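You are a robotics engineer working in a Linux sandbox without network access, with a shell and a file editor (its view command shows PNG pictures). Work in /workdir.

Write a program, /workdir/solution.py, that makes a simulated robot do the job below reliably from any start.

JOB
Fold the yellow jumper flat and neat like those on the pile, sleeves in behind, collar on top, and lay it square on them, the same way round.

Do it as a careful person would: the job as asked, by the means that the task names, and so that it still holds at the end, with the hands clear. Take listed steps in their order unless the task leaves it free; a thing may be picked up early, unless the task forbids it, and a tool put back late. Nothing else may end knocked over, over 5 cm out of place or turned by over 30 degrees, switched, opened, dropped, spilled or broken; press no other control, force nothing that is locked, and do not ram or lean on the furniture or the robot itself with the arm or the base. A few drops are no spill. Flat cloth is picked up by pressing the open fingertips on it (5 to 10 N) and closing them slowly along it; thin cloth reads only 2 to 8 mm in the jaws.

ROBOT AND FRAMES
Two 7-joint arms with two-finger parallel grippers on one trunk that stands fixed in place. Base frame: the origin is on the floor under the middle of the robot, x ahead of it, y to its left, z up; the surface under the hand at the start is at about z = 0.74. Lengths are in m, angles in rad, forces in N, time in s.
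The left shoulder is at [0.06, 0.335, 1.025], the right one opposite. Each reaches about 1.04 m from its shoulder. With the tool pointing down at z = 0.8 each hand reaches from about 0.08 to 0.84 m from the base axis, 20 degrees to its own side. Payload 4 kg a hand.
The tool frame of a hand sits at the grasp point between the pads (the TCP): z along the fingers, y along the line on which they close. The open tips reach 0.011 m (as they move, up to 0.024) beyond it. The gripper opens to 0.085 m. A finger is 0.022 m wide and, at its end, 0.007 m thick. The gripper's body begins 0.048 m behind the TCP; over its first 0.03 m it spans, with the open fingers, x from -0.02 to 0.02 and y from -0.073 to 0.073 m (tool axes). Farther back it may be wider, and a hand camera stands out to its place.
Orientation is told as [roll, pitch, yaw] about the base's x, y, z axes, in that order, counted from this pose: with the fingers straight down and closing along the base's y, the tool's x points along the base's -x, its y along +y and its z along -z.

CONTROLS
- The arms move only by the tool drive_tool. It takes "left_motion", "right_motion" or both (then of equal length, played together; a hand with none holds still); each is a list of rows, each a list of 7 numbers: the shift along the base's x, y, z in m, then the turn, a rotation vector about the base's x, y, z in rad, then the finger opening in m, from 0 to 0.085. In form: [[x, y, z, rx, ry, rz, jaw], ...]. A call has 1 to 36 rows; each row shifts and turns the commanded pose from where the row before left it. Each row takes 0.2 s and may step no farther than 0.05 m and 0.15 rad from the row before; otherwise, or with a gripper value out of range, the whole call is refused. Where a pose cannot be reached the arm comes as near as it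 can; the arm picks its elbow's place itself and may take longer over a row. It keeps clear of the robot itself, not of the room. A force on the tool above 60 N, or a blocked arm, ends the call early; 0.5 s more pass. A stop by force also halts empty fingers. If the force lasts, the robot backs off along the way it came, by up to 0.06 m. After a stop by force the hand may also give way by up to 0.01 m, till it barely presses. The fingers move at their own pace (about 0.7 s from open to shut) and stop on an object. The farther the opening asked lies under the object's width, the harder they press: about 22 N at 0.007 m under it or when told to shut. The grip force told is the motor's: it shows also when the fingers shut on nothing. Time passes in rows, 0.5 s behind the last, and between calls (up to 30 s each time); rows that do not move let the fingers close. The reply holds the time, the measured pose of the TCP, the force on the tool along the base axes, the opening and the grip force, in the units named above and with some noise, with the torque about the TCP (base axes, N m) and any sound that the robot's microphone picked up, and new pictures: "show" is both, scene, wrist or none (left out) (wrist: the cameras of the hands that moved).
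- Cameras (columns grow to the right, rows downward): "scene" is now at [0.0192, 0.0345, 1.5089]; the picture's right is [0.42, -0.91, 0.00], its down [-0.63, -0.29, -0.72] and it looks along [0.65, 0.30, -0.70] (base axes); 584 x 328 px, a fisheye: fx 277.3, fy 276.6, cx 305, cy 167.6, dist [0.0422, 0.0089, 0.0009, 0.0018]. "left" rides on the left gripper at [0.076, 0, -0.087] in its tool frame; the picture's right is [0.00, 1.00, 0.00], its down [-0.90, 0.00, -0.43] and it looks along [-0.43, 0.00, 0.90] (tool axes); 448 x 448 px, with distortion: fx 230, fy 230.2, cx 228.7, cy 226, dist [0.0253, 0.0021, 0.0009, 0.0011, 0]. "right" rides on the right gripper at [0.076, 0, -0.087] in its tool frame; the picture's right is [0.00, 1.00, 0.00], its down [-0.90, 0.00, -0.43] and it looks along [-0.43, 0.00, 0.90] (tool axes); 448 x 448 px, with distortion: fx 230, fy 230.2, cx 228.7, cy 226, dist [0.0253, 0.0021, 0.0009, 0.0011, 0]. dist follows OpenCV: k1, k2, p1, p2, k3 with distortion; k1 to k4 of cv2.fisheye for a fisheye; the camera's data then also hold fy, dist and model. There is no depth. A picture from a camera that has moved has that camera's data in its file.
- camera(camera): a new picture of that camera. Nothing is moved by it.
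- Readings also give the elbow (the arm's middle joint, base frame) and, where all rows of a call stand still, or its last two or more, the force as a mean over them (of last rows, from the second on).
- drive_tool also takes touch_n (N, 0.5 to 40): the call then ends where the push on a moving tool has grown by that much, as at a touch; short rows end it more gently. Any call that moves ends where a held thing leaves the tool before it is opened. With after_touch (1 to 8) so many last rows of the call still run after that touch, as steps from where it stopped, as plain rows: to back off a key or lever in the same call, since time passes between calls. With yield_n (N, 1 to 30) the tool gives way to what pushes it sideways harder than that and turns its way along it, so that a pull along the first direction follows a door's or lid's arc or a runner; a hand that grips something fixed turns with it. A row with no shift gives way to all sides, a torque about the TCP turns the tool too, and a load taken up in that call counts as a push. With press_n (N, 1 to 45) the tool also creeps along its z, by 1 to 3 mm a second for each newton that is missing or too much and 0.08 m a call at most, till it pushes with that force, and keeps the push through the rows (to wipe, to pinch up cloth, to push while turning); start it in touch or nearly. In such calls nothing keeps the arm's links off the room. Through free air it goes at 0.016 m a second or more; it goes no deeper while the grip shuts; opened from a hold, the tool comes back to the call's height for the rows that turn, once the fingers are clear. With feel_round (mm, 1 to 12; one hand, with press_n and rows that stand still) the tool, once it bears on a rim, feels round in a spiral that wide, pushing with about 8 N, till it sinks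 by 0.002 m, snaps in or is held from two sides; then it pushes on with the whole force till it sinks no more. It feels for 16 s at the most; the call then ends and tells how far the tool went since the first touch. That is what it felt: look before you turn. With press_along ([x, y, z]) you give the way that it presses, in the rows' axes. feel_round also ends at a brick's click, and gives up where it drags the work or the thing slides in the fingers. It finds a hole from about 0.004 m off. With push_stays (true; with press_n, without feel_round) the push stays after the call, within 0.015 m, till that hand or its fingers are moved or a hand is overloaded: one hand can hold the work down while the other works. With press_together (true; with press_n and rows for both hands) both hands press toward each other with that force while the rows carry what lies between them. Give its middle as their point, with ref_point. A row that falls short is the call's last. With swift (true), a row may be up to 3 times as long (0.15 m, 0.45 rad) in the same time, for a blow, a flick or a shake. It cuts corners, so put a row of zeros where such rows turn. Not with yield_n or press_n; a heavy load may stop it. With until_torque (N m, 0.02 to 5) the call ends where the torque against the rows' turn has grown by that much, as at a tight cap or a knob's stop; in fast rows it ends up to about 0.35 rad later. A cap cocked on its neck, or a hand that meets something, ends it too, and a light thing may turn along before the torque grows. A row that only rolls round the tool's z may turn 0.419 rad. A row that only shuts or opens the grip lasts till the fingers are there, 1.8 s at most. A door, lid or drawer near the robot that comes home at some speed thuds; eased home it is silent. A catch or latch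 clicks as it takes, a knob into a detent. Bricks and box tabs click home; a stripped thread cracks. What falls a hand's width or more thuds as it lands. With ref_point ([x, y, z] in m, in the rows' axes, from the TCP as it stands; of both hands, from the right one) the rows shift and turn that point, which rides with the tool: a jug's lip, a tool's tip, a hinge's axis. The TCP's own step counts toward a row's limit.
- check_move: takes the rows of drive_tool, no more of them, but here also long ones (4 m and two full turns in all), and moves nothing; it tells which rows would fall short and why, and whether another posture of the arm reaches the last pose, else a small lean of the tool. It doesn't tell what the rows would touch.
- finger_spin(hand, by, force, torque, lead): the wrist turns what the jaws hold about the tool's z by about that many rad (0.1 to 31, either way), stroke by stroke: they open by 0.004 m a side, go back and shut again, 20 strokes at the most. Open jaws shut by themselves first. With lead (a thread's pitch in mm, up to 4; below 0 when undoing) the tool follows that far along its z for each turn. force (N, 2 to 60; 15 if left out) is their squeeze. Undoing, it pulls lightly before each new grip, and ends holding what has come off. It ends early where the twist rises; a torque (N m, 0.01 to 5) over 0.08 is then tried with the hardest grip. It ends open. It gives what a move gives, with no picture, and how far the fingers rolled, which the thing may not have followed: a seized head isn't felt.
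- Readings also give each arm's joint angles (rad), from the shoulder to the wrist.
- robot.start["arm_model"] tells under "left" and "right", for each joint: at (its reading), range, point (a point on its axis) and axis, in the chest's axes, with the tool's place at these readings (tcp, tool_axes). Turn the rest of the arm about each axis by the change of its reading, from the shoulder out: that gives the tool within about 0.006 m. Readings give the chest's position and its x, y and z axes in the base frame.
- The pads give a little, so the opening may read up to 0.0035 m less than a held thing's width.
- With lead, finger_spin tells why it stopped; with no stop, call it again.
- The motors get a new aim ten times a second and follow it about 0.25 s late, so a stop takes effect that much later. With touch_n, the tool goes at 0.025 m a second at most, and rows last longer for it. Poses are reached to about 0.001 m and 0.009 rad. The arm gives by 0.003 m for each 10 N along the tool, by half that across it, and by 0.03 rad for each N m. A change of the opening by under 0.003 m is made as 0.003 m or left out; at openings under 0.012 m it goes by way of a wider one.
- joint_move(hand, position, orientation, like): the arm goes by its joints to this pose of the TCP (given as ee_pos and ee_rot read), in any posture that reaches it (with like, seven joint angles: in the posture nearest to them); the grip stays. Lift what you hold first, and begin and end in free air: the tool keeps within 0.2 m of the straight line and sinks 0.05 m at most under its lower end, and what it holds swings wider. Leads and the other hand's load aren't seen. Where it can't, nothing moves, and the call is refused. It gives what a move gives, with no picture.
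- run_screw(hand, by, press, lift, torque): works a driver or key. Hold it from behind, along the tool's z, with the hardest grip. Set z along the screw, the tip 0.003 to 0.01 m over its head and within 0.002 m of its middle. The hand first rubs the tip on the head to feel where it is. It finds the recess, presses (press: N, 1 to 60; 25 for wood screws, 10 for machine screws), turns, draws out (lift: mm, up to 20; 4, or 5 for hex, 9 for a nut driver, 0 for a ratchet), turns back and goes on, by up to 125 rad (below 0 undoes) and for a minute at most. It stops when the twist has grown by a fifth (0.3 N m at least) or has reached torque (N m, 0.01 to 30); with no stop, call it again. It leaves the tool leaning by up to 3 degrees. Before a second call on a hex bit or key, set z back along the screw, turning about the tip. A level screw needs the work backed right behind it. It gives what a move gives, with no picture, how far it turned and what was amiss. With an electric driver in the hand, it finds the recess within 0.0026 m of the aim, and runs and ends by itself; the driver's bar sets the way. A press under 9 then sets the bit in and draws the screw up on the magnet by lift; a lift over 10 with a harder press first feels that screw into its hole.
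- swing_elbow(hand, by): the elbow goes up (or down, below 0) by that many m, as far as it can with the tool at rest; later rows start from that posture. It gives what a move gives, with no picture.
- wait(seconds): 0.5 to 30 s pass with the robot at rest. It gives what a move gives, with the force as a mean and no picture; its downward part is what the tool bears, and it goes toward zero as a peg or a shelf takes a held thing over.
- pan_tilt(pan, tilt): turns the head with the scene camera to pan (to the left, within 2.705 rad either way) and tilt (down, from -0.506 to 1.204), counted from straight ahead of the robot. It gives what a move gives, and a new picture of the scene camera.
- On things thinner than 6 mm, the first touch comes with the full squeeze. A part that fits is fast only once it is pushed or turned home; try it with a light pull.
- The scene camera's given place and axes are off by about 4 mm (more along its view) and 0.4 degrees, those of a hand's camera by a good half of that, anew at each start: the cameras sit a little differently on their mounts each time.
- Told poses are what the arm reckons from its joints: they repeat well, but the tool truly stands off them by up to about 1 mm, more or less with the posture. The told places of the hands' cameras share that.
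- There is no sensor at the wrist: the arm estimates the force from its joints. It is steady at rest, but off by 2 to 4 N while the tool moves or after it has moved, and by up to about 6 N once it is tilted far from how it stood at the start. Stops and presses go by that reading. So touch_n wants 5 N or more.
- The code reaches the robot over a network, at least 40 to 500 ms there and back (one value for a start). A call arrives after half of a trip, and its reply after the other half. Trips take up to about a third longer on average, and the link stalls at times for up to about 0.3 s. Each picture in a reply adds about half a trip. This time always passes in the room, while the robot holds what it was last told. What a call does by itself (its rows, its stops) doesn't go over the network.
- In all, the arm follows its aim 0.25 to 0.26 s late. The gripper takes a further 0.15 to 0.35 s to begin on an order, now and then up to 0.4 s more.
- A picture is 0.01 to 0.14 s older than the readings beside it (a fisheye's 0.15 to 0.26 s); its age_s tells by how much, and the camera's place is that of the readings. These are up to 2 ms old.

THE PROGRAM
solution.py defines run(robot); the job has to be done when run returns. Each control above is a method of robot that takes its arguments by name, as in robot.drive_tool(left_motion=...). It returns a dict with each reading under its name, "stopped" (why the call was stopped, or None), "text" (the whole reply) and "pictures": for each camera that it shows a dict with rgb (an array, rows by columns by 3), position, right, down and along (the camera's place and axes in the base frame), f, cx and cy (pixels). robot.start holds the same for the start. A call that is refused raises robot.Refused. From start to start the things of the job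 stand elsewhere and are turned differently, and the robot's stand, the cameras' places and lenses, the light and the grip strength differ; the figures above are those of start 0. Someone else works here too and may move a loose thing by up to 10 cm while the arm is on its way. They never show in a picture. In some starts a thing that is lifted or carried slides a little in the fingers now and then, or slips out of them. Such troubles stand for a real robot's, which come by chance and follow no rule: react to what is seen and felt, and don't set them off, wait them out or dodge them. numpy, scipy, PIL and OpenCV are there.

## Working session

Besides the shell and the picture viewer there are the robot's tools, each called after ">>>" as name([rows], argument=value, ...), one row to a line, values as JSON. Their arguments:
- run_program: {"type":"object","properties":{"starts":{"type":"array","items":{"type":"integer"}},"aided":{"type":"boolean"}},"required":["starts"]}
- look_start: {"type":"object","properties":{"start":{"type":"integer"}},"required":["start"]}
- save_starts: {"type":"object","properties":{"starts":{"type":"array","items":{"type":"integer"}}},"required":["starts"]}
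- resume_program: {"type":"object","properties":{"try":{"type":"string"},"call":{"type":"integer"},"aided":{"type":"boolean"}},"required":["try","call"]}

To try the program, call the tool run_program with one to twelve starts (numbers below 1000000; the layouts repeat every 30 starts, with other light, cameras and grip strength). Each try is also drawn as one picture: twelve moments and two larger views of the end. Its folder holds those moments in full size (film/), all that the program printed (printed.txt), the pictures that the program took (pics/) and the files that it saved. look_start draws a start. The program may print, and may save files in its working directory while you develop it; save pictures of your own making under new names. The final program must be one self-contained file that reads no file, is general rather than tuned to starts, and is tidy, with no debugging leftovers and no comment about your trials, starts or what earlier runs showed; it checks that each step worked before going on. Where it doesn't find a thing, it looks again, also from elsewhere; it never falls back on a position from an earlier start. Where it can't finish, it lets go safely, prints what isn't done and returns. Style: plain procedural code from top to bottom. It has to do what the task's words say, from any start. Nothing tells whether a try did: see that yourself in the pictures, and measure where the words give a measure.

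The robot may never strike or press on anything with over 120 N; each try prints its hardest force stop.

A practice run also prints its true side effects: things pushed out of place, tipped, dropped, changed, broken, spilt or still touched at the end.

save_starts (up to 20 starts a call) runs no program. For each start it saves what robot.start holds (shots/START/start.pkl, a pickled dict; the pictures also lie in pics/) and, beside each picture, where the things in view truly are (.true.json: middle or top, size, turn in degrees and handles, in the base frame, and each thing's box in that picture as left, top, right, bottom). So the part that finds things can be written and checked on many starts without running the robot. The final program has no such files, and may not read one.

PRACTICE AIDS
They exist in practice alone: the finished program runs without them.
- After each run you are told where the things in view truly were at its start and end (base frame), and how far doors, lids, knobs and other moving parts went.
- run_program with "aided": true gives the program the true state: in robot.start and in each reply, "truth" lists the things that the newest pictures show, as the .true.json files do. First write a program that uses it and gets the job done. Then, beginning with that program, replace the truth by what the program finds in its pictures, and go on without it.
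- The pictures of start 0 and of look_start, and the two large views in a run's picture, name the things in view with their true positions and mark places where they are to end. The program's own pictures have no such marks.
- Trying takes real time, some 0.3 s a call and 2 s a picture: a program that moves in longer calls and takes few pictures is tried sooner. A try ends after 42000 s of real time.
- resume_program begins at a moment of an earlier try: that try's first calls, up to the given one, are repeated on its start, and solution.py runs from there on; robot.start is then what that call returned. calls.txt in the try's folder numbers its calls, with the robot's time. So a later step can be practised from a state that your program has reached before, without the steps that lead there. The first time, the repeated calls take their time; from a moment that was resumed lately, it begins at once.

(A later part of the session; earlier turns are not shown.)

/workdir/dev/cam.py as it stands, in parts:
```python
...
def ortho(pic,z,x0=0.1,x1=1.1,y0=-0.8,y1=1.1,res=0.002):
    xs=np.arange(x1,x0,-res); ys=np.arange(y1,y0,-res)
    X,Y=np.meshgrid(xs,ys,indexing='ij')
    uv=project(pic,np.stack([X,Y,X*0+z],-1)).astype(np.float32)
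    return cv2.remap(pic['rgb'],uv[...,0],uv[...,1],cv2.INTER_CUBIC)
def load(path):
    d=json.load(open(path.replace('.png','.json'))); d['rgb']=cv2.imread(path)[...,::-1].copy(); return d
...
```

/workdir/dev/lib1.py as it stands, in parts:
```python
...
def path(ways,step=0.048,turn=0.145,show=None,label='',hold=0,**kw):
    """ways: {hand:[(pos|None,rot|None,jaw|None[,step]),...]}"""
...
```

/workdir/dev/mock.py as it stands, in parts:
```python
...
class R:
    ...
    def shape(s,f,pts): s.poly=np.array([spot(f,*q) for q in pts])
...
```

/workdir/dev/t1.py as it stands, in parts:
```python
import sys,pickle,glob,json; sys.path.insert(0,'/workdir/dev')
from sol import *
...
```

>>> run_program(starts=[21,16,19,6,12,25,18,22,28,0,17,10])

```text
start 21: the program ran to its end; ended at 185 s after 58 calls; force stops 0; side effects: none; picture: runs/008_start21/film.png
truly, at the start (base frame, m): yellow jumper middle [0.48, 0.013, 0.764], its own corners (two of the hem, then the upper outer ends) [[0.52, 0.103, 0.745], [0.542, -0.094, 0.743], [0.492, -0.035, 0.749], [0.427, 0.023, 0.743]], the middle of its top edge [0.55, 0.018, 0.741], 20% lying open; folded yellow jumper middle [0.439, -0.401, 0.778], turned -93.0 degrees; folded yellow jumper middle [0.448, -0.393, 0.753], turned -95.0 degrees
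truly, at the end (base frame, m): yellow jumper middle [0.509, -0.019, 0.749], its own corners (two of the hem, then the upper outer ends) [[0.311, 0.213, 0.745], [0.323, -0.249, 0.742], [0.547, -0.16, 0.741], [0.587, 0.12, 0.75]], the middle of its top edge [0.637, -0.037, 0.751], 48% lying open; folded yellow jumper middle [0.439, -0.401, 0.778], turned -93.0 degrees; folded yellow jumper middle [0.448, -0.393, 0.753], turned -95.0 degrees
a pinch took no cloth
a pinch took no cloth
a pinch took no cloth

start 16: the program ran to its end; ended at 500 s after 165 calls; force stops 0; side effects: none; picture: runs/008_start16/film.png
truly, at the start (base frame, m): yellow jumper middle [0.529, -0.02, 0.764], its own corners (two of the hem, then the upper outer ends) [[0.529, 0.078, 0.745], [0.629, -0.093, 0.743], [0.56, -0.059, 0.749], [0.476, -0.033, 0.743]], the middle of its top edge [0.591, 0.013, 0.741], 20% lying open; folded yellow jumper middle [0.505, -0.405, 0.778], turned -86.0 degrees; folded yellow jumper middle [0.509, -0.397, 0.753], turned -89.0 degrees
truly, at the end (base frame, m): yellow jumper middle [0.514, -0.349, 0.777], its own corners (two of the hem, then the upper outer ends) [[0.462, -0.287, 0.754], [0.644, -0.439, 0.753], [0.451, -0.325, 0.804], [0.475, -0.288, 0.752]], the middle of its top edge [0.411, -0.303, 0.743], 39% lying open; folded yellow jumper middle [0.505, -0.406, 0.778], turned -86.0 degrees; folded yellow jumper middle [0.509, -0.397, 0.753], turned -89.0 degrees
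the jumper is not where it was seen
the pile does not show from above
real 2630

start 19: the program ran to its end; ended at 372 s after 125 calls; force stops 0; side effects: none; picture: runs/008_start19/film.png
truly, at the start (base frame, m): yellow jumper middle [0.503, -0.039, 0.764], its own corners (two of the hem, then the upper outer ends) [[0.53, 0.055, 0.745], [0.579, -0.136, 0.743], [0.522, -0.084, 0.749], [0.449, -0.036, 0.743]], the middle of its top edge [0.572, -0.024, 0.741], 20% lying open; folded yellow jumper middle [0.496, -0.381, 0.778], turned -93.0 degrees; folded yellow jumper middle [0.505, -0.374, 0.753], turned -95.0 degrees
truly, at the end (base frame, m): yellow jumper middle [0.604, 0.022, 0.75], its own corners (two of the hem, then the upper outer ends) [[0.438, 0.098, 0.748], [0.421, -0.052, 0.751], [0.516, -0.014, 0.763], [0.546, 0.021, 0.754]], the middle of its top edge [0.478, 0.039, 0.742], 49% lying open; folded yellow jumper middle [0.496, -0.381, 0.778], turned -93.0 degrees; folded yellow jumper middle [0.505, -0.374, 0.753], turned -95.0 degrees; scarf middle [0.508, -0.8, 0.803], its own corners [[0.737, -0.907, 0.803], [0.743, -0.719, 0.803], [0.284, -0.699, 0.803], [0.278, -0.887, 0.803]], 100% lying open
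the cuffs were not found
a pinch took no cloth
real 3561

start 6: the program ran to its end; ended at 258 s after 82 calls; force stops 0; side effects: none; picture: runs/008_start6/film.png
truly, at the start (base frame, m): yellow jumper middle [0.471, 0.032, 0.764], its own corners (two of the hem, then the upper outer ends) [[0.469, 0.13, 0.745], [0.572, -0.039, 0.743], [0.502, -0.006, 0.749], [0.418, 0.018, 0.743]], the middle of its top edge [0.532, 0.066, 0.741], 20% lying open; folded yellow jumper middle [0.471, -0.343, 0.778], turned -113.0 degrees; folded yellow jumper middle [0.474, -0.339, 0.753], turned -116.0 degrees
truly, at the end (base frame, m): yellow jumper middle [0.661, 0.089, 0.75], its own corners (two of the hem, then the upper outer ends) [[0.68, 0.259, 0.745], [0.441, 0.178, 0.749], [0.535, 0.121, 0.741], [0.774, 0.12, 0.756]], the middle of its top edge [0.671, 0.204, 0.747], 50% lying open; folded yellow jumper middle [0.471, -0.343, 0.778], turned -113.0 degrees; folded yellow jumper middle [0.474, -0.339, 0.753], turned -116.0 degrees
the jumper is not where it was seen
a pinch took no cloth
a pinch took no cloth

start 12: the program ran to its end; ended at 384 s after 116 calls; force stops 0; side effects: none; picture: runs/008_start12/film.png
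truly, at the start (base frame, m): yellow jumper middle [0.492, -0.015, 0.764], its own corners (two of the hem, then the upper outer ends) [[0.543, 0.069, 0.745], [0.538, -0.129, 0.743], [0.497, -0.063, 0.749], [0.44, 0.003, 0.743]], the middle of its top edge [0.561, -0.019, 0.741], 20% lying open; folded yellow jumper middle [0.465, -0.298, 0.778], turned -84.0 degrees; folded yellow jumper middle [0.467, -0.286, 0.753], turned -86.0 degrees
truly, at the end (base frame, m): yellow jumper middle [0.512, -0.235, 0.781], its own corners (two of the hem, then the upper outer ends) [[0.56, -0.094, 0.751], [0.651, -0.226, 0.747], [0.434, -0.288, 0.816], [0.464, -0.241, 0.792]], the middle of its top edge [0.328, -0.305, 0.784], 32% lying open; folded yellow jumper middle [0.436, -0.312, 0.778], turned -73.0 degrees; folded yellow jumper middle [0.454, -0.284, 0.753], turned -81.0 degrees
real 2185

start 25: the program ran to its end; ended at 439 s after 147 calls; force stops 0; side effects: none; picture: runs/008_start25/film.png
truly, at the start (base frame, m): yellow jumper middle [0.481, -0.194, 0.764], its own corners (two of the hem, then the upper outer ends) [[0.481, -0.096, 0.745], [0.58, -0.268, 0.743], [0.511, -0.233, 0.749], [0.427, -0.207, 0.743]], the middle of its top edge [0.542, -0.162, 0.741], 20% lying open; folded yellow jumper middle [0.536, -0.477, 0.778], turned -59.0 degrees; folded yellow jumper middle [0.536, -0.46, 0.753], turned -62.0 degrees
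truly, at the end (base frame, m): yellow jumper middle [0.503, -0.379, 0.78], its own corners (two of the hem, then the upper outer ends) [[0.604, -0.294, 0.747], [0.552, -0.265, 0.755], [0.45, -0.357, 0.75], [0.511, -0.342, 0.784]], the middle of its top edge [0.486, -0.333, 0.741], 25% lying open; folded yellow jumper middle [0.53, -0.496, 0.778], turned -47.0 degrees; folded yellow jumper middle [0.531, -0.483, 0.753], turned -49.0 degrees
the cuffs were not found
real 3388

start 18: the program ran to its end; ended at 80 s after 38 calls; force stops 0; side effects: jumper is still touched; picture: runs/008_start18/film.png
truly, at the start (base frame, m): yellow jumper middle [0.533, -0.012, 0.764], its own corners (two of the hem, then the upper outer ends) [[0.536, 0.086, 0.745], [0.629, -0.089, 0.743], [0.561, -0.052, 0.749], [0.479, -0.022, 0.743]], the middle of its top edge [0.596, 0.019, 0.741], 20% lying open; folded yellow jumper middle [0.476, -0.271, 0.778], turned -87.0 degrees; folded yellow jumper middle [0.48, -0.263, 0.753], turned -90.0 degrees
truly, at the end (base frame, m): yellow jumper middle [0.339, -0.119, 1.063], its own corners (two of the hem, then the upper outer ends) [[0.315, -0.101, 0.923], [0.312, -0.111, 0.752], [0.381, -0.095, 0.974], [0.31, -0.198, 1.179]], the middle of its top edge [0.379, -0.088, 1.143], 12% lying open; folded yellow jumper middle [0.476, -0.271, 0.778], turned -87.0 degrees; folded yellow jumper middle [0.48, -0.263, 0.753], turned -90.0 degrees; sealed box of size dots middle [0.88, -0.52, 0.77], turned -85.0 degrees
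the jumper is not where it was seen
the left arm keeps its posture: it found no way there; nothing moved
a move was stopped: stopped in row 1 (left hand): the arm was blocked (hand on the other arm); the commanded pose is now the measured one
the left arm keeps its posture: it found no way there; nothing moved
a move was stopped: stopped in row 1 (left hand): the arm was blocked (hand on the other arm); the commanded pose is now the measured one

start 22: the program ran to its end; ended at 445 s after 144 calls; force stops 0; side effects: none; picture: runs/008_start22/film.png
truly, at the start (base frame, m): yellow jumper middle [0.408, -0.068, 0.764], its own corners (two of the hem, then the upper outer ends) [[0.433, 0.027, 0.745], [0.486, -0.164, 0.743], [0.427, -0.113, 0.749], [0.353, -0.066, 0.743]], the middle of its top edge [0.476, -0.052, 0.741], 20% lying open; folded yellow jumper middle [0.385, -0.313, 0.778], turned -82.0 degrees; folded yellow jumper middle [0.387, -0.299, 0.753], turned -85.0 degrees
truly, at the end (base frame, m): yellow jumper middle [0.556, 0.054, 0.759], its own corners (two of the hem, then the upper outer ends) [[0.573, 0.086, 0.764], [0.528, -0.028, 0.749], [0.496, -0.009, 0.745], [0.553, 0.092, 0.774]], the middle of its top edge [0.493, 0.106, 0.766], 27% lying open; folded yellow jumper middle [0.385, -0.313, 0.778], turned -82.0 degrees; folded yellow jumper middle [0.387, -0.299, 0.753], turned -85.0 degrees; scarf middle [0.458, -0.85, 0.803], its own corners [[0.687, -0.957, 0.803], [0.693, -0.769, 0.803], [0.234, -0.749, 0.803], [0.228, -0.937, 0.803]], 100% lying open
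a pinch took no cloth
a pinch took no cloth
a pinch took no cloth
real 2333

start 28: the program ran to its end; ended at 542 s after 200 calls; force stops 0; side effects: none; picture: runs/008_start28/film.png
truly, at the start (base frame, m): yellow jumper middle [0.544, -0.041, 0.764], its own corners (two of the hem, then the upper outer ends) [[0.562, 0.055, 0.745], [0.628, -0.131, 0.743], [0.567, -0.085, 0.749], [0.489, -0.044, 0.743]], the middle of its top edge [0.611, -0.02, 0.741], 20% lying open; folded yellow jumper middle [0.464, -0.235, 0.778], turned -95.0 degrees; folded yellow jumper middle [0.472, -0.228, 0.753], turned -97.0 degrees
truly, at the end (base frame, m): yellow jumper middle [0.593, 0.109, 0.759], its own corners (two of the hem, then the upper outer ends) [[0.615, 0.195, 0.747], [0.58, 0.053, 0.75], [0.602, 0.079, 0.759], [0.641, 0.183, 0.745]], the middle of its top edge [0.607, 0.072, 0.767], 22% lying open; folded yellow jumper middle [0.464, -0.235, 0.778], turned -95.0 degrees; folded yellow jumper middle [0.472, -0.228, 0.753], turned -97.0 degrees; scarf middle [0.508, -0.8, 0.803], its own corners [[0.737, -0.907, 0.803], [0.743, -0.719, 0.803], [0.284, -0.699, 0.803], [0.278, -0.887, 0.803]], 100% lying open
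the cuffs were not found
a pinch took no cloth
real 3411

start 0: the program ran to its end; ended at 324 s after 101 calls; force stops 0; side effects: none; picture: runs/008_start0/film.png
truly, at the start (base frame, m): yellow jumper middle [0.524, 0.439, 0.764], its own corners (two of the hem, then the upper outer ends) [[0.544, 0.534, 0.745], [0.606, 0.346, 0.743], [0.545, 0.394, 0.749], [0.469, 0.437, 0.743]], the middle of its top edge [0.591, 0.458, 0.741], 20% lying open; folded yellow jumper middle [0.539, 0.083, 0.778], turned -74.0 degrees; folded yellow jumper middle [0.54, 0.104, 0.753], turned -76.0 degrees
truly, at the end (base frame, m): yellow jumper middle [0.662, 0.369, 0.75], its own corners (two of the hem, then the upper outer ends) [[0.634, 0.533, 0.745], [0.45, 0.364, 0.755], [0.592, 0.398, 0.747], [0.646, 0.453, 0.745]], the middle of its top edge [0.558, 0.442, 0.744], 52% lying open; scarf middle [0.558, -0.4, 0.803], its own corners [[0.786, -0.507, 0.803], [0.792, -0.319, 0.803], [0.334, -0.299, 0.803], [0.328, -0.487, 0.803]], 100% lying open
a pinch took no cloth
a pinch took no cloth
real 2058

start 17: the program ran to its end; ended at 328 s after 117 calls; force stops 0; side effects: none; picture: runs/008_start17/film.png
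truly, at the start (base frame, m): yellow jumper middle [0.619, -0.091, 0.764], its own corners (two of the hem, then the upper outer ends) [[0.642, -0.186, 0.745], [0.505, -0.044, 0.743], [0.58, -0.061, 0.749], [0.667, -0.066, 0.743]], the middle of its top edge [0.567, -0.138, 0.741], 20% lying open; folded yellow jumper middle [0.691, 0.31, 0.778], turned 86.0 degrees; folded yellow jumper middle [0.683, 0.303, 0.753], turned 83.0 degrees
truly, at the end (base frame, m): yellow jumper middle [0.719, 0.243, 0.792], its own corners (two of the hem, then the upper outer ends) [[0.742, 0.163, 0.751], [0.779, 0.232, 0.8], [0.714, 0.219, 0.789], [0.737, 0.122, 0.741]], the middle of its top edge [0.704, 0.191, 0.761], 23% lying open; sealed box of size dots middle [0.27, 0.47, 0.77], turned 95.0 degrees; scarf middle [0.643, 0.75, 0.803], its own corners [[0.414, 0.857, 0.803], [0.408, 0.669, 0.803], [0.866, 0.649, 0.803], [0.872, 0.837, 0.803]], 100% lying open
real 1970

start 10: the program ran to its end; ended at 169 s after 59 calls; force stops 0; side effects: none; picture: runs/008_start10/film.png
truly, at the start (base frame, m): yellow jumper middle [0.598, 0.134, 0.764], its own corners (two of the hem, then the upper outer ends) [[0.647, 0.219, 0.745], [0.649, 0.021, 0.743], [0.605, 0.085, 0.748], [0.546, 0.149, 0.743]], the middle of its top edge [0.668, 0.132, 0.741], 20% lying open; folded yellow jumper middle [0.593, -0.241, 0.778], turned -63.0 degrees; folded yellow jumper middle [0.593, -0.223, 0.753], turned -66.0 degrees
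truly, at the end (base frame, m): yellow jumper middle [0.718, 0.061, 0.748], its own corners (two of the hem, then the upper outer ends) [[0.715, 0.254, 0.746], [0.535, 0.128, 0.743], [0.571, 0.063, 0.757], [0.715, 0.101, 0.756]], the middle of its top edge [0.672, 0.182, 0.742], 60% lying open; scarf middle [0.608, -0.7, 0.803], its own corners [[0.836, -0.807, 0.803], [0.842, -0.619, 0.803], [0.384, -0.599, 0.803], [0.378, -0.787, 0.803]], 100% lying open
a move was stopped: stopped in row 5 (left hand): the held thing left the tool; the commanded pose is now the measured one
real 1199
```

```bash
cd /workdir; for s in 21 10 0 18; do echo "== $s"; grep -v '^  pic' runs/008_start$s/log.txt | grep -v '^park\|^set_post\|^look\|^measure_pile\|^let_go' | sed 's/array//g; s/np.float64//g; s/ j\[[^]]*\]//g' | cut -c1-170 | head -42; done
```

```text
== 21
{'twist': 0, 'T': 1, 'layout': 21}
caller t=6.8 real=5  | l [0.42  0.5   1.081] err 0.000 F[1, 0, 1] gap 85.1/0
caller t=13.6 real=10  | r [ 0.42 -0.5   1.08] err 0.000 F[-1, 2, 1] gap 85.1/0
caller t=15.6 real=12  | l [0.329 0.549 1.06 ] err 0.001 F[0, -1, 1] gap 85.1/0 | r [ 0.33  -0.552  1.06 ] err 0.001 F[0, 2, 0] gap 85.1/0
caller t=20.3 real=18  | r [ 0.271 -0.359  1.021] err 0.001 F[-3, 3, 2] gap 85.1/0
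caller t=22.4 real=19  | r [ 0.371 -0.371  1.02 ] err 0.001 F[-1, 2, 2] gap 85.1/0
caller t=24.5 real=21  | l [0.331 0.548 1.06 ] err 0.001 F[-1, 0, 1] gap 85.1/0 | r [ 0.329 -0.552  1.061] err 0.001 F[-2, 1, 1] gap 85.1/0
pile (([ 0.44 , -0.401]), ([ 0.999, -0.054])) top 0.7847 foot [0.001 0.   ]
caller t=29.1 real=27  | r [ 0.274 -0.361  1.019] err 0.001 F[0, 2, 0] gap 85.1/0
caller t=31.1 real=29  | r [ 0.374 -0.373  1.02 ] err 0.001 F[-2, 2, 3] gap 85.1/0
caller t=33.7 real=31  | l [0.33  0.548 1.061] err 0.001 F[-1, 0, 1] gap 85.1/0 | r [ 0.33  -0.551  1.061] err 0.001 F[-2, 2, 0] gap 85.1/0
pile (([ 0.439, -0.402]), ([ 0.994, -0.108])) top 0.7804 foot [0.006 0.001]
caller t=38.0 real=35  | l [0.434 0.039 1.14 ] err 0.001 F[0, 0, 1] gap 85.1/0
caller t=42.4 real=39  | l [0.33  0.551 1.06 ] err 0.001 F[0, 0, 1] gap 85.1/0 | r [ 0.33 -0.55  1.06] err 0.002 F[-2, 1, 1] gap 85.1/0
hem [0.404 0.074 1.903] score 0.5264
caller t=47.5 real=43  | r [ 0.524 -0.08   0.81 ] err 0.001 F[-3, 3, 1] gap 60.4/0
shift [0.002 0.002] agreement 0.89316374
caller t=52.5 real=113  | r [ 0.529 -0.077  0.765] err 0.005 F[0, 5, 10] gap 5.7/23
caller t=54.1 real=153  | r [ 0.526 -0.078  0.772] err 0.000 F[-2, 4, 2] gap 5.3/38
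place ((0.0023430749027719983), (([ 0.484, -0.004]), ([-0., -1.])), 1)
caller t=59.5 real=271  | r [ 0.485 -0.023  1.511] err 0.001 F[-1, 1, -2] gap 4.9/38
length 0.6457
caller t=64.3 real=371  | r [ 0.484 -0.363  1.096] err 0.001 F[-2, 2, 0] gap 4.9/38
end (([0.538, 0.003]), ([0.1  , 0.995])) ((0.05378364486652831), (-0.006838472548030469))
caller t=70.5 real=500  | l [ 0.536 -0.016  0.81 ] err 0.001 F[0, 0, 1] gap 60.4/0
shift [-0.004 -0.   ] agreement 0.8738716
caller t=80.0 real=708  | l [ 0.532 -0.017  0.764] err 0.003 F[-2, 1, 5] gap 5.3/38
caller t=81.2 real=741  | l [ 0.532 -0.016  0.772] err 0.001 F[-1, -1, 0] gap 5.3/38
place ((0.3976773134699993), (([ 0.596, -0.004]), ([1., 0.])), 1)
caller t=86.5 real=858  | l [0.626 0.29  1.14 ] err 0.001 F[-1, -1, 1] gap 4.9/38 | r [ 0.626 -0.296  1.141] err 0.001 F[-1, 4, 1] gap 4.9/38
caller t=90.0 real=931  | l [0.336 0.215 0.81 ] err 0.001 F[1, -1, 0] gap 4.9/38 | r [ 0.335 -0.224  0.811] err 0.001 F[-1, 2, 2] gap 4.9/37
caller t=93.1 real=960  | l [0.337 0.215 0.89 ] err 0.001 F[-1, 0, 0] gap 60.0/0 | r [ 0.337 -0.225  0.89 ] err 0.001 F[0, 2, 1] gap 60.4/0
caller t=96.4 real=963  | l [0.33  0.545 1.061] err 0.001 F[0, 0, 0] gap 85.1/0 | r [ 0.329 -0.554  1.061] err 0.001 F[-1, 2, 2] gap 85.1/0
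caller t=102.3 real=970  | r [ 0.433 -0.041  1.14 ] err 0.001 F[-2, 2, 2] gap 85.1/0
caller t=106.8 real=973  | l [0.33  0.545 1.061] err 0.001 F[0, 0, 1] gap 85.1/0 | r [ 0.33  -0.557  1.06 ] err 0.001 F[-2, 2, 2] gap 85.1/0
hem [ 0.636 -0.006  0.012] score 0.7377
body (([ 0.496, -0.007]), ([1.   , 0.012])) 0.142 white 0.0109
caller t=111.3 real=977  | l [0.621 0.111 0.811] err 0.001 F[0, 0, 2] gap 36.5/0 | r [ 0.625 -0.123  0.81 ] err 0.001 F[-2, 3, 1] gap 36.5/0
shift [-0.006 -0.   ] agreement 0.87641793
shift [-0.002  0.004] agreement 0.7684999
caller t=114.9 real=1011  | l [0.617 0.092 0.771] err 0.004 F[-1, 2, 7] gap 3.0/5 | r [ 0.622 -0.102  0.767] err 0.001 F[-2, 2, 2] gap 0.0/31
caller t=116.1 real=1030  | l [0.615 0.093 0.779] err 0.001 F[0, 0, -1] gap 3.0/4 | r [ 0.623 -0.102  0.778] err 0.001 F[-1, 2, 0] gap 0.0/31
== 10
{'twist': 2, 'T': 1, 'layout': 10}
caller t=6.8 real=5  | l [0.42 0.5  1.08] err 0.000 F[-2, -1, 0] gap 85.2/0
caller t=13.2 real=10  | r [ 0.42 -0.5   1.08] err 0.000 F[-2, 0, 2] gap 85.2/0
caller t=15.2 real=12  | l [0.33  0.643 1.06 ] err 0.001 F[1, -2, 0] gap 85.2/0 | r [ 0.33  -0.5    1.061] err 0.000 F[-1, -1, 0] gap 85.2/0
caller t=19.6 real=17  | r [ 0.425 -0.262  1.02 ] err 0.001 F[-2, 0, 0] gap 85.2/0
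caller t=21.1 real=19  | r [ 0.523 -0.242  1.02 ] err 0.000 F[-2, -1, 2] gap 85.2/0
caller t=24.0 real=21  | l [0.331 0.643 1.061] err 0.001 F[0, -2, 0] gap 85.2/0 | r [ 0.33  -0.499  1.061] err 0.001 F[0, -1, 0] gap 85.2/0
pile (([ 0.589, -0.236]), ([0.894, 0.447])) top 0.7816 foot [0.001 0.002]
caller t=28.9 real=27  | l [0.553 0.133 1.14 ] err 0.001 F[0, -1, 1] gap 85.2/0
caller t=33.0 real=31  | l [0.331 0.662 1.061] err 0.001 F[-1, -1, -2] gap 85.2/0 | r [ 0.329 -0.501  1.06 ] err 0.002 F[-2, 1, 0] gap 85.2/0
hem [0.529 0.202 1.811] score 0.5258
caller t=37.3 real=35  | r [0.635 0.036 0.81 ] err 0.001 F[-1, 0, 0] gap 60.5/0
shift [-0.004 -0.   ] agreement 0.8860742
caller t=41.4 real=96  | r [0.632 0.036 0.765] err 0.005 F[1, -2, 6] gap 5.3/29
caller t=42.4 real=120  | r [0.63  0.036 0.772] err 0.001 F[-2, -1, 1] gap 5.3/28
place ((0.043422253098471225), (([0.5  , 0.172]), ([-0., -1.])), 1)
caller t=46.9 real=218  | r [0.5   0.153 1.51 ] err 0.001 F[-1, -1, -2] gap 5.3/27
length 0.6342
caller t=51.2 real=306  | r [ 0.5   -0.188  1.085] err 0.001 F[-1, -3, 0] gap 5.3/28
end (([0.556, 0.162]), ([0.015, 1.   ])) ((0.05605498531466613), (0.010197918293001585))
caller t=56.9 real=424  | l [0.555 0.144 0.811] err 0.002 F[0, -1, 0] gap 60.5/0
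shift [-0.006  0.004] agreement 0.8587425
caller t=61.4 real=521  | l [0.548 0.146 0.764] err 0.004 F[-3, 0, 6] gap 4.1/41
caller t=62.2 real=541  | l [0.548 0.147 0.773] err 0.002 F[-1, 0, 0] gap 4.1/41
place ((0.4807700806272796), (([0.692, 0.092]), ([1., 0.])), 1)
caller t=66.8 real=697  | l [0.722 0.38  1.141] err 0.001 F[-2, -4, 1] gap 3.6/41 | r [ 0.721 -0.195  1.142] err 0.001 F[-2, -1, 0] gap 5.3/27
caller t=70.8 real=789  | l [0.432 0.312 0.811] err 0.000 F[0, 0, 0] gap 3.6/41 | r [ 0.433 -0.129  0.81 ] err 0.001 F[-2, -1, 0] gap 4.8/27
caller t=72.7 real=811  | l [0.432 0.312 0.891] err 0.001 F[0, 0, 0] gap 60.5/0 | r [ 0.432 -0.129  0.89 ] err 0.001 F[0, -1, -2] gap 60.5/0
caller t=75.9 real=814  | l [0.331 0.641 1.06 ] err 0.001 F[-2, -1, -1] gap 85.2/0 | r [ 0.33  -0.499  1.059] err 0.001 F[-2, -2, 1] gap 85.2/0
caller t=80.7 real=820  | l [0.536 0.11  1.14 ] err 0.001 F[-1, -1, 0] gap 85.2/0
caller t=84.6 real=823  | l [0.331 0.634 1.06 ] err 0.001 F[-2, 0, 1] gap 85.2/0 | r [ 0.33  -0.501  1.062] err 0.002 F[-2, -2, 0] gap 85.2/0
hem [0.745 0.091 0.097] score 0.8591
body (([0.583, 0.075]), ([0.995, 0.097])) 0.16 white 0.0095
caller t=89.3 real=828  | l [0.721 0.207 0.81 ] err 0.001 F[0, -1, -1] gap 36.0/0 | r [ 0.744 -0.027  0.809] err 0.001 F[-2, -1, 1] gap 36.0/0
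shift [-0.004 -0.004] agreement 0.87507564
shift [-0.01   0.004] agreement 0.8768132
caller t=92.7 real=869  | l [0.719 0.186 0.769] err 0.003 F[-1, -1, 2] gap 1.7/41 | r [ 0.734 -0.005  0.77 ] err 0.004 F[-1, -3, 5] gap 4.8/8
caller t=93.6 real=885  | l [0.719 0.185 0.78 ] err 0.001 F[-1, -1, 0] gap 1.7/41 | r [ 0.731 -0.004  0.777] err 0.002 F[-3, 1, 2] gap 3.6/5
place ((3.835523018998358), (([0.628, 0.188]), ([ 0.609, -0.793])), 1)
caller t=98.8 real=958  | l [0.606 0.374 1.341] err 0.001 F[-2, -2, 0] gap 1.7/41 | r [0.457 0.258 1.337] err 0.003 F[-1, -1, -1] gap 2.9/41
caller t=103.5 real=1019  | l [ 0.905 -0.017  0.772] err 0.000 F[-1, -1, -1] gap 1.7/41 | r [ 0.756 -0.134  0.773] err 0.004 F[-2, -1, 2] gap 2.4/42
caller t=105.7 real=1043  | l [ 0.906 -0.018  0.89 ] err 0.001 F[-1, -1, 0] gap 40.3/0 | r [ 0.755 -0.133  0.893] err 0.002 F[-2, 0, 2] gap 40.3/0
== 0
{'twist': 2, 'T': 1, 'layout': 0}
caller t=9.3 real=7  | l [0.42  0.5   1.079] err 0.000 F[-2, 1, 0] gap 85.3/0
caller t=15.4 real=12  | r [ 0.42  -0.5    1.081] err 0.000 F[0, 0, 0] gap 85.3/0
caller t=18.6 real=14  | l [0.331 0.837 1.062] err 0.002 F[-2, 1, 1] gap 85.3/0 | r [ 0.329 -0.499  1.06 ] err 0.001 F[1, -1, 0] gap 85.3/0
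caller t=25.4 real=22  | l [0.379 0.167 1.018] err 0.002 F[0, 2, 0] gap 85.3/0
caller t=27.9 real=24  | l [0.469 0.119 1.021] err 0.001 F[-2, 2, -2] gap 85.3/0
caller t=32.8 real=28  | l [0.33  0.837 1.061] err 0.001 F[-1, 1, 0] gap 85.3/0 | r [ 0.331 -0.501  1.06 ] err 0.002 F[1, 0, 0] gap 85.3/0
pile (([0.539, 0.081]), ([0.96 , 0.279])) top 0.7672 foot [0.003 0.003]
caller t=38.6 real=35  | l [0.47  0.432 1.139] err 0.002 F[-1, 1, 0] gap 85.3/0
caller t=42.1 real=37  | l [0.329 0.95  1.061] err 0.001 F[0, 1, 0] gap 85.3/0 | r [ 0.33  -0.499  1.06 ] err 0.001 F[-1, 0, 1] gap 85.3/0
hem [0.436 0.478 2.119] score 0.5277
caller t=47.5 real=42  | r [0.585 0.357 0.812] err 0.002 F[2, -2, 1] gap 60.4/0
shift [ 0.002 -0.   ] agreement 0.85085195
caller t=52.4 real=112  | r [0.587 0.357 0.765] err 0.002 F[-1, -3, 2] gap 8.4/14
caller t=53.5 real=139  | r [0.586 0.356 0.774] err 0.002 F[1, -2, -1] gap 8.4/14
place ((0.6531904567154406), (([0.404, 0.444]), ([ 0.259, -0.966])), 1)
caller t=58.3 real=247  | r [0.408 0.424 1.51 ] err 0.001 F[2, -1, -1] gap 8.0/14
length 0.5295
caller t=63.5 real=361  | r [0.498 0.096 0.982] err 0.002 F[0, -2, 0] gap 8.0/13
end (([0.478, 0.524]), ([0.233, 0.972])) ((0.09205475834616847), (-0.05765778177753003))
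caller t=67.5 real=453  | l [0.474 0.504 0.811] err 0.001 F[-1, 1, 0] gap 60.4/0
shift [-0.   -0.01] agreement 0.81325173
caller t=71.8 real=561  | l [0.474 0.495 0.765] err 0.004 F[-2, 0, 10] gap 6.4/13
caller t=72.8 real=589  | l [0.474 0.494 0.773] err 0.001 F[-1, 0, 1] gap 6.4/12
caller t=74.5 real=638  | r [0.498 0.096 0.86 ] err 0.001 F[0, 0, 0] gap 8.0/13
caller t=79.8 real=757  | r [ 0.331 -0.5    1.059] err 0.001 F[0, 0, 1] gap 84.8/0
place ((0.16060174615402642), (([0.42 , 0.268]), ([0.131, 0.991])), 1)
caller t=86.2 real=874  | l [0.423 0.287 1.51 ] err 0.001 F[-2, 1, -1] gap 6.0/11
length 0.7693
caller t=90.7 real=946  | l [0.467 0.625 1.221] err 0.001 F[-1, 1, -2] gap 5.2/22
end (([0.432, 0.321]), ([-0.064, -0.998])) ((-0.004851753249399569), (0.05453597267877807))
caller t=96.4 real=1039  | r [0.432 0.343 0.811] err 0.002 F[0, -1, -1] gap 60.0/0
shift [ 0.002 -0.006] agreement 0.84788877
caller t=101.4 real=1126  | r [0.434 0.337 0.766] err 0.004 F[0, 1, 1] gap 4.8/21
caller t=102.3 real=1145  | r [0.434 0.336 0.775] err 0.001 F[0, 0, -2] gap 4.8/22
place ((1.4424396992761512), (([0.628, 0.396]), ([1., 0.])), 1)
caller t=106.6 real=1229  | l [0.659 0.727 1.14 ] err 0.001 F[-2, 0, -1] gap 5.2/22 | r [0.657 0.066 1.141] err 0.001 F[1, 0, -1] gap 4.8/21
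caller t=110.9 real=1314  | l [0.369 0.616 0.811] err 0.001 F[0, 1, 0] gap 5.2/22 | r [0.368 0.175 0.811] err 0.001 F[0, -1, 0] gap 4.8/22
caller t=113.8 real=1341  | l [0.368 0.615 0.89 ] err 0.001 F[0, 2, -1] gap 60.4/0 | r [0.368 0.176 0.89 ] err 0.001 F[0, 0, 0] gap 60.0/0
caller t=118.4 real=1344  | l [0.329 0.946 1.061] err 0.001 F[-1, 1, 1] gap 85.3/0 | r [ 0.331 -0.499  1.06 ] err 0.001 F[0, 0, -1] gap 85.3/0
caller t=124.0 real=1350  | l [0.439 0.405 1.141] err 0.001 F[-1, 0, 0] gap 85.3/0
caller t=128.4 real=1353  | l [0.331 0.95  1.061] err 0.001 F[-2, 2, 0] gap 85.3/0 | r [ 0.329 -0.502  1.061] err 0.003 F[-1, -1, 1] gap 85.3/0
== 18
{'sh': 0.11, 'T': 1, 'layout': 18}
caller t=6.6 real=5  | l [0.42 0.5  1.08] err 0.000 F[0, -3, -1] gap 85.0/0
caller t=13.2 real=10  | r [ 0.421 -0.5    1.08 ] err 0.000 F[0, -1, 0] gap 85.0/0
caller t=14.9 real=12  | l [0.33  0.524 1.06 ] err 0.000 F[0, -2, 0] gap 85.0/0 | r [ 0.329 -0.577  1.061] err 0.001 F[0, 0, 1] gap 85.0/0
caller t=18.7 real=17  | r [ 0.307 -0.285  1.019] err 0.002 F[0, -2, 2] gap 85.0/0
caller t=20.2 real=19  | r [ 0.407 -0.267  1.02 ] err 0.001 F[-1, -1, 1] gap 85.0/0
caller t=22.3 real=21  | l [0.33  0.524 1.06 ] err 0.001 F[-1, 0, -1] gap 85.0/0 | r [ 0.329 -0.576  1.06 ] err 0.001 F[0, 0, -1] gap 85.0/0
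pile (([ 0.478, -0.269]), ([0.998, 0.057])) top 0.7903 foot [ 0.002 -0.   ]
caller t=25.9 real=25  | r [ 0.308 -0.285  1.02 ] err 0.001 F[1, 0, -1] gap 85.0/0
caller t=28.1 real=27  | r [ 0.406 -0.267  1.02 ] err 0.001 F[0, -2, -1] gap 85.0/0
caller t=30.8 real=29  | l [0.33  0.524 1.06 ] err 0.000 F[-2, 0, 0] gap 85.0/0 | r [ 0.331 -0.574  1.061] err 0.002 F[0, 0, 1] gap 85.0/0
pile (([ 0.478, -0.27 ]), ([0.998, 0.057])) top 0.7917 foot [0.002 0.002]
caller t=34.3 real=32  | r [ 0.494 -0.041  1.14 ] err 0.001 F[0, 0, 0] gap 85.0/0
caller t=37.4 real=34  | l [0.33  0.541 1.06 ] err 0.001 F[-1, -2, 1] gap 85.0/0 | r [ 0.329 -0.561  1.06 ] err 0.002 F[0, 0, 1] gap 85.0/0
hem [0.618 0.007 0.709] score 0.5159
caller t=41.4 real=38  | r [ 0.611 -0.079  0.81 ] err 0.002 F[-1, 0, 1] gap 60.5/0
shift [-0.004 -0.002] agreement 0.8879883
caller t=45.8 real=101  | r [ 0.608 -0.081  0.766] err 0.007 F[3, 1, 8] gap 5.5/31
caller t=46.5 real=120  | r [ 0.606 -0.082  0.772] err 0.001 F[3, -1, -2] gap 5.5/30
place ((0.04711505245520432), (([0.468, 0.124]), ([-0., -1.])), 1)
caller t=53.3 real=262  | r [0.468 0.104 1.511] err 0.001 F[1, -1, -1] gap 5.1/30
length 0.7701
caller t=56.0 real=316  | r [ 0.467 -0.236  1.22 ] err 0.001 F[1, -1, 0] gap 5.1/30
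end (([ 0.617, -0.41 ]), ([-0.942, -0.336])) ((0.14891930431977307), (0.5339150877849095))
caller t=62.6 real=452  | l [ 0.637 -0.401  0.812] err 0.003 F[-2, -1, -1] gap 60.5/0
shift [0.024 0.024] agreement 0.42179087
SETBACK the jumper is not where it was seen
caller t=64.4 real=489  | l [ 0.636 -0.401  0.89 ] err 0.002 F[0, -4, -2] gap 40.6/0
caller t=68.5 real=589  | r [ 0.459 -0.024  0.822] err 0.002 F[-3, 0, -2] gap 5.1/31
caller t=71.2 real=640  | r [ 0.459 -0.025  0.89 ] err 0.001 F[-1, -1, 0] gap 85.0/0
caller t=73.1 real=671  | l [ 0.586 -0.251  0.919] err 0.844 F[0, -6, 0] gap 85.0/0 | r [ 0.435 -0.116  0.92 ] err 0.477 F[-2, 5, -2] gap 85.0/0 left hand out of reach, a
caller t=75.3 real=710  | r [ 0.435 -0.115  0.92 ] err 0.372 F[-2, 5, -2] gap 85.0/0 right hand out of reach, approached as far as the arm can: row 1 (row 1: the arm woul
caller t=76.1 real=722 stopped in row 1 (left hand): the arm was blocked (hand on the other arm); the commanded pose is now the measured one | l [ 0.586 -0.25   0.919] er
SETBACK a move was stopped: stopped in row 1 (left hand): the arm was blocked (hand on the other arm); the commanded pose is now the measured one
caller t=76.8 real=735  | l [ 0.582 -0.242  0.922] err 0.796 F[2, -7, -1] gap 85.0/0 | r [ 0.433 -0.114  0.92 ] err 0.776 F[-2, 3, 0] gap 85.0/0 left hand out of reach, a
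caller t=79.2 real=774  | r [ 0.434 -0.114  0.921] err 0.371 F[-3, 4, -1] gap 85.0/0 right hand out of reach, approached as far as the arm can: row 1 (row 1: the arm woul
caller t=79.9 real=785 stopped in row 1 (left hand): the arm was blocked (hand on the other arm); the commanded pose is now the measured one | l [ 0.583 -0.241  0.922] er
SETBACK a move was stopped: stopped in row 1 (left hand): the arm was blocked (hand on the other arm); the commanded pose is now the measured one
```

```bash
cd /workdir; cat > dev/tops.py <<'E'
#!/usr/bin/env python3
# tops.py out run starts [half=0.3] [px=200] [first:last]: top views from the looks, one row per start
import sys,glob,cv2,numpy as np; sys.path.insert(0,'/workdir/dev'); import cam
out,run,starts=sys.argv[1:4]; half=float(sys.argv[4]) if len(sys.argv)>4 else .3; px=int(sys.argv[5]) if len(sys.argv)>5 else 200
sl=slice(*[int(x) if x else None for x in sys.argv[6].split(':')]) if len(sys.argv)>6 else slice(None)
rows=[]
for s in starts.split(','):
    ims=[]
    for f in sorted(glob.glob(f'runs/{run}_start{s}/*_cloth.npz'))[sl]:
        n=f.split('/')[-1][:3]; g=glob.glob(f'runs/{run}_start{s}/{n}_*.png')
        if not g: continue
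        p=cam.load(g[0]); m=np.load(f)['mask']; P=np.argwhere(m)*.002+[.1,-.9]; c=(P.min(0)+P.max(0))/2
        im=cam.ortho(p,.745,c[0]-half,c[0]+half,c[1]-half,c[1]+half,2*half/px)[:px,:px,::-1].copy()
        im=cv2.convertScaleAbs(im,alpha=150/max(np.median(im[...,1]),60)*.9); cv2.putText(im,s+' '+n,(2,11),0,.4,(0,0,255),1); ims.append(im)
    if ims: rows.append(np.hstack(ims))
W=max(r.shape[1] for r in rows); cols=max(1,1900//W); rows=[cv2.copyMakeBorder(r,0,0,0,W-r.shape[1],0) for r in rows]; rows+=[rows[0]*0]*(-len(rows)%cols)
cv2.imwrite(out,np.vstack([np.hstack(rows[i:i+cols]) for i in range(0,len(rows),cols)]))
E
python3 dev/tops.py dev/a.png 008 21,16,19,6,12,25,22,28,0,17,10 0.3 172 1:12
```

```text
(no output)
```

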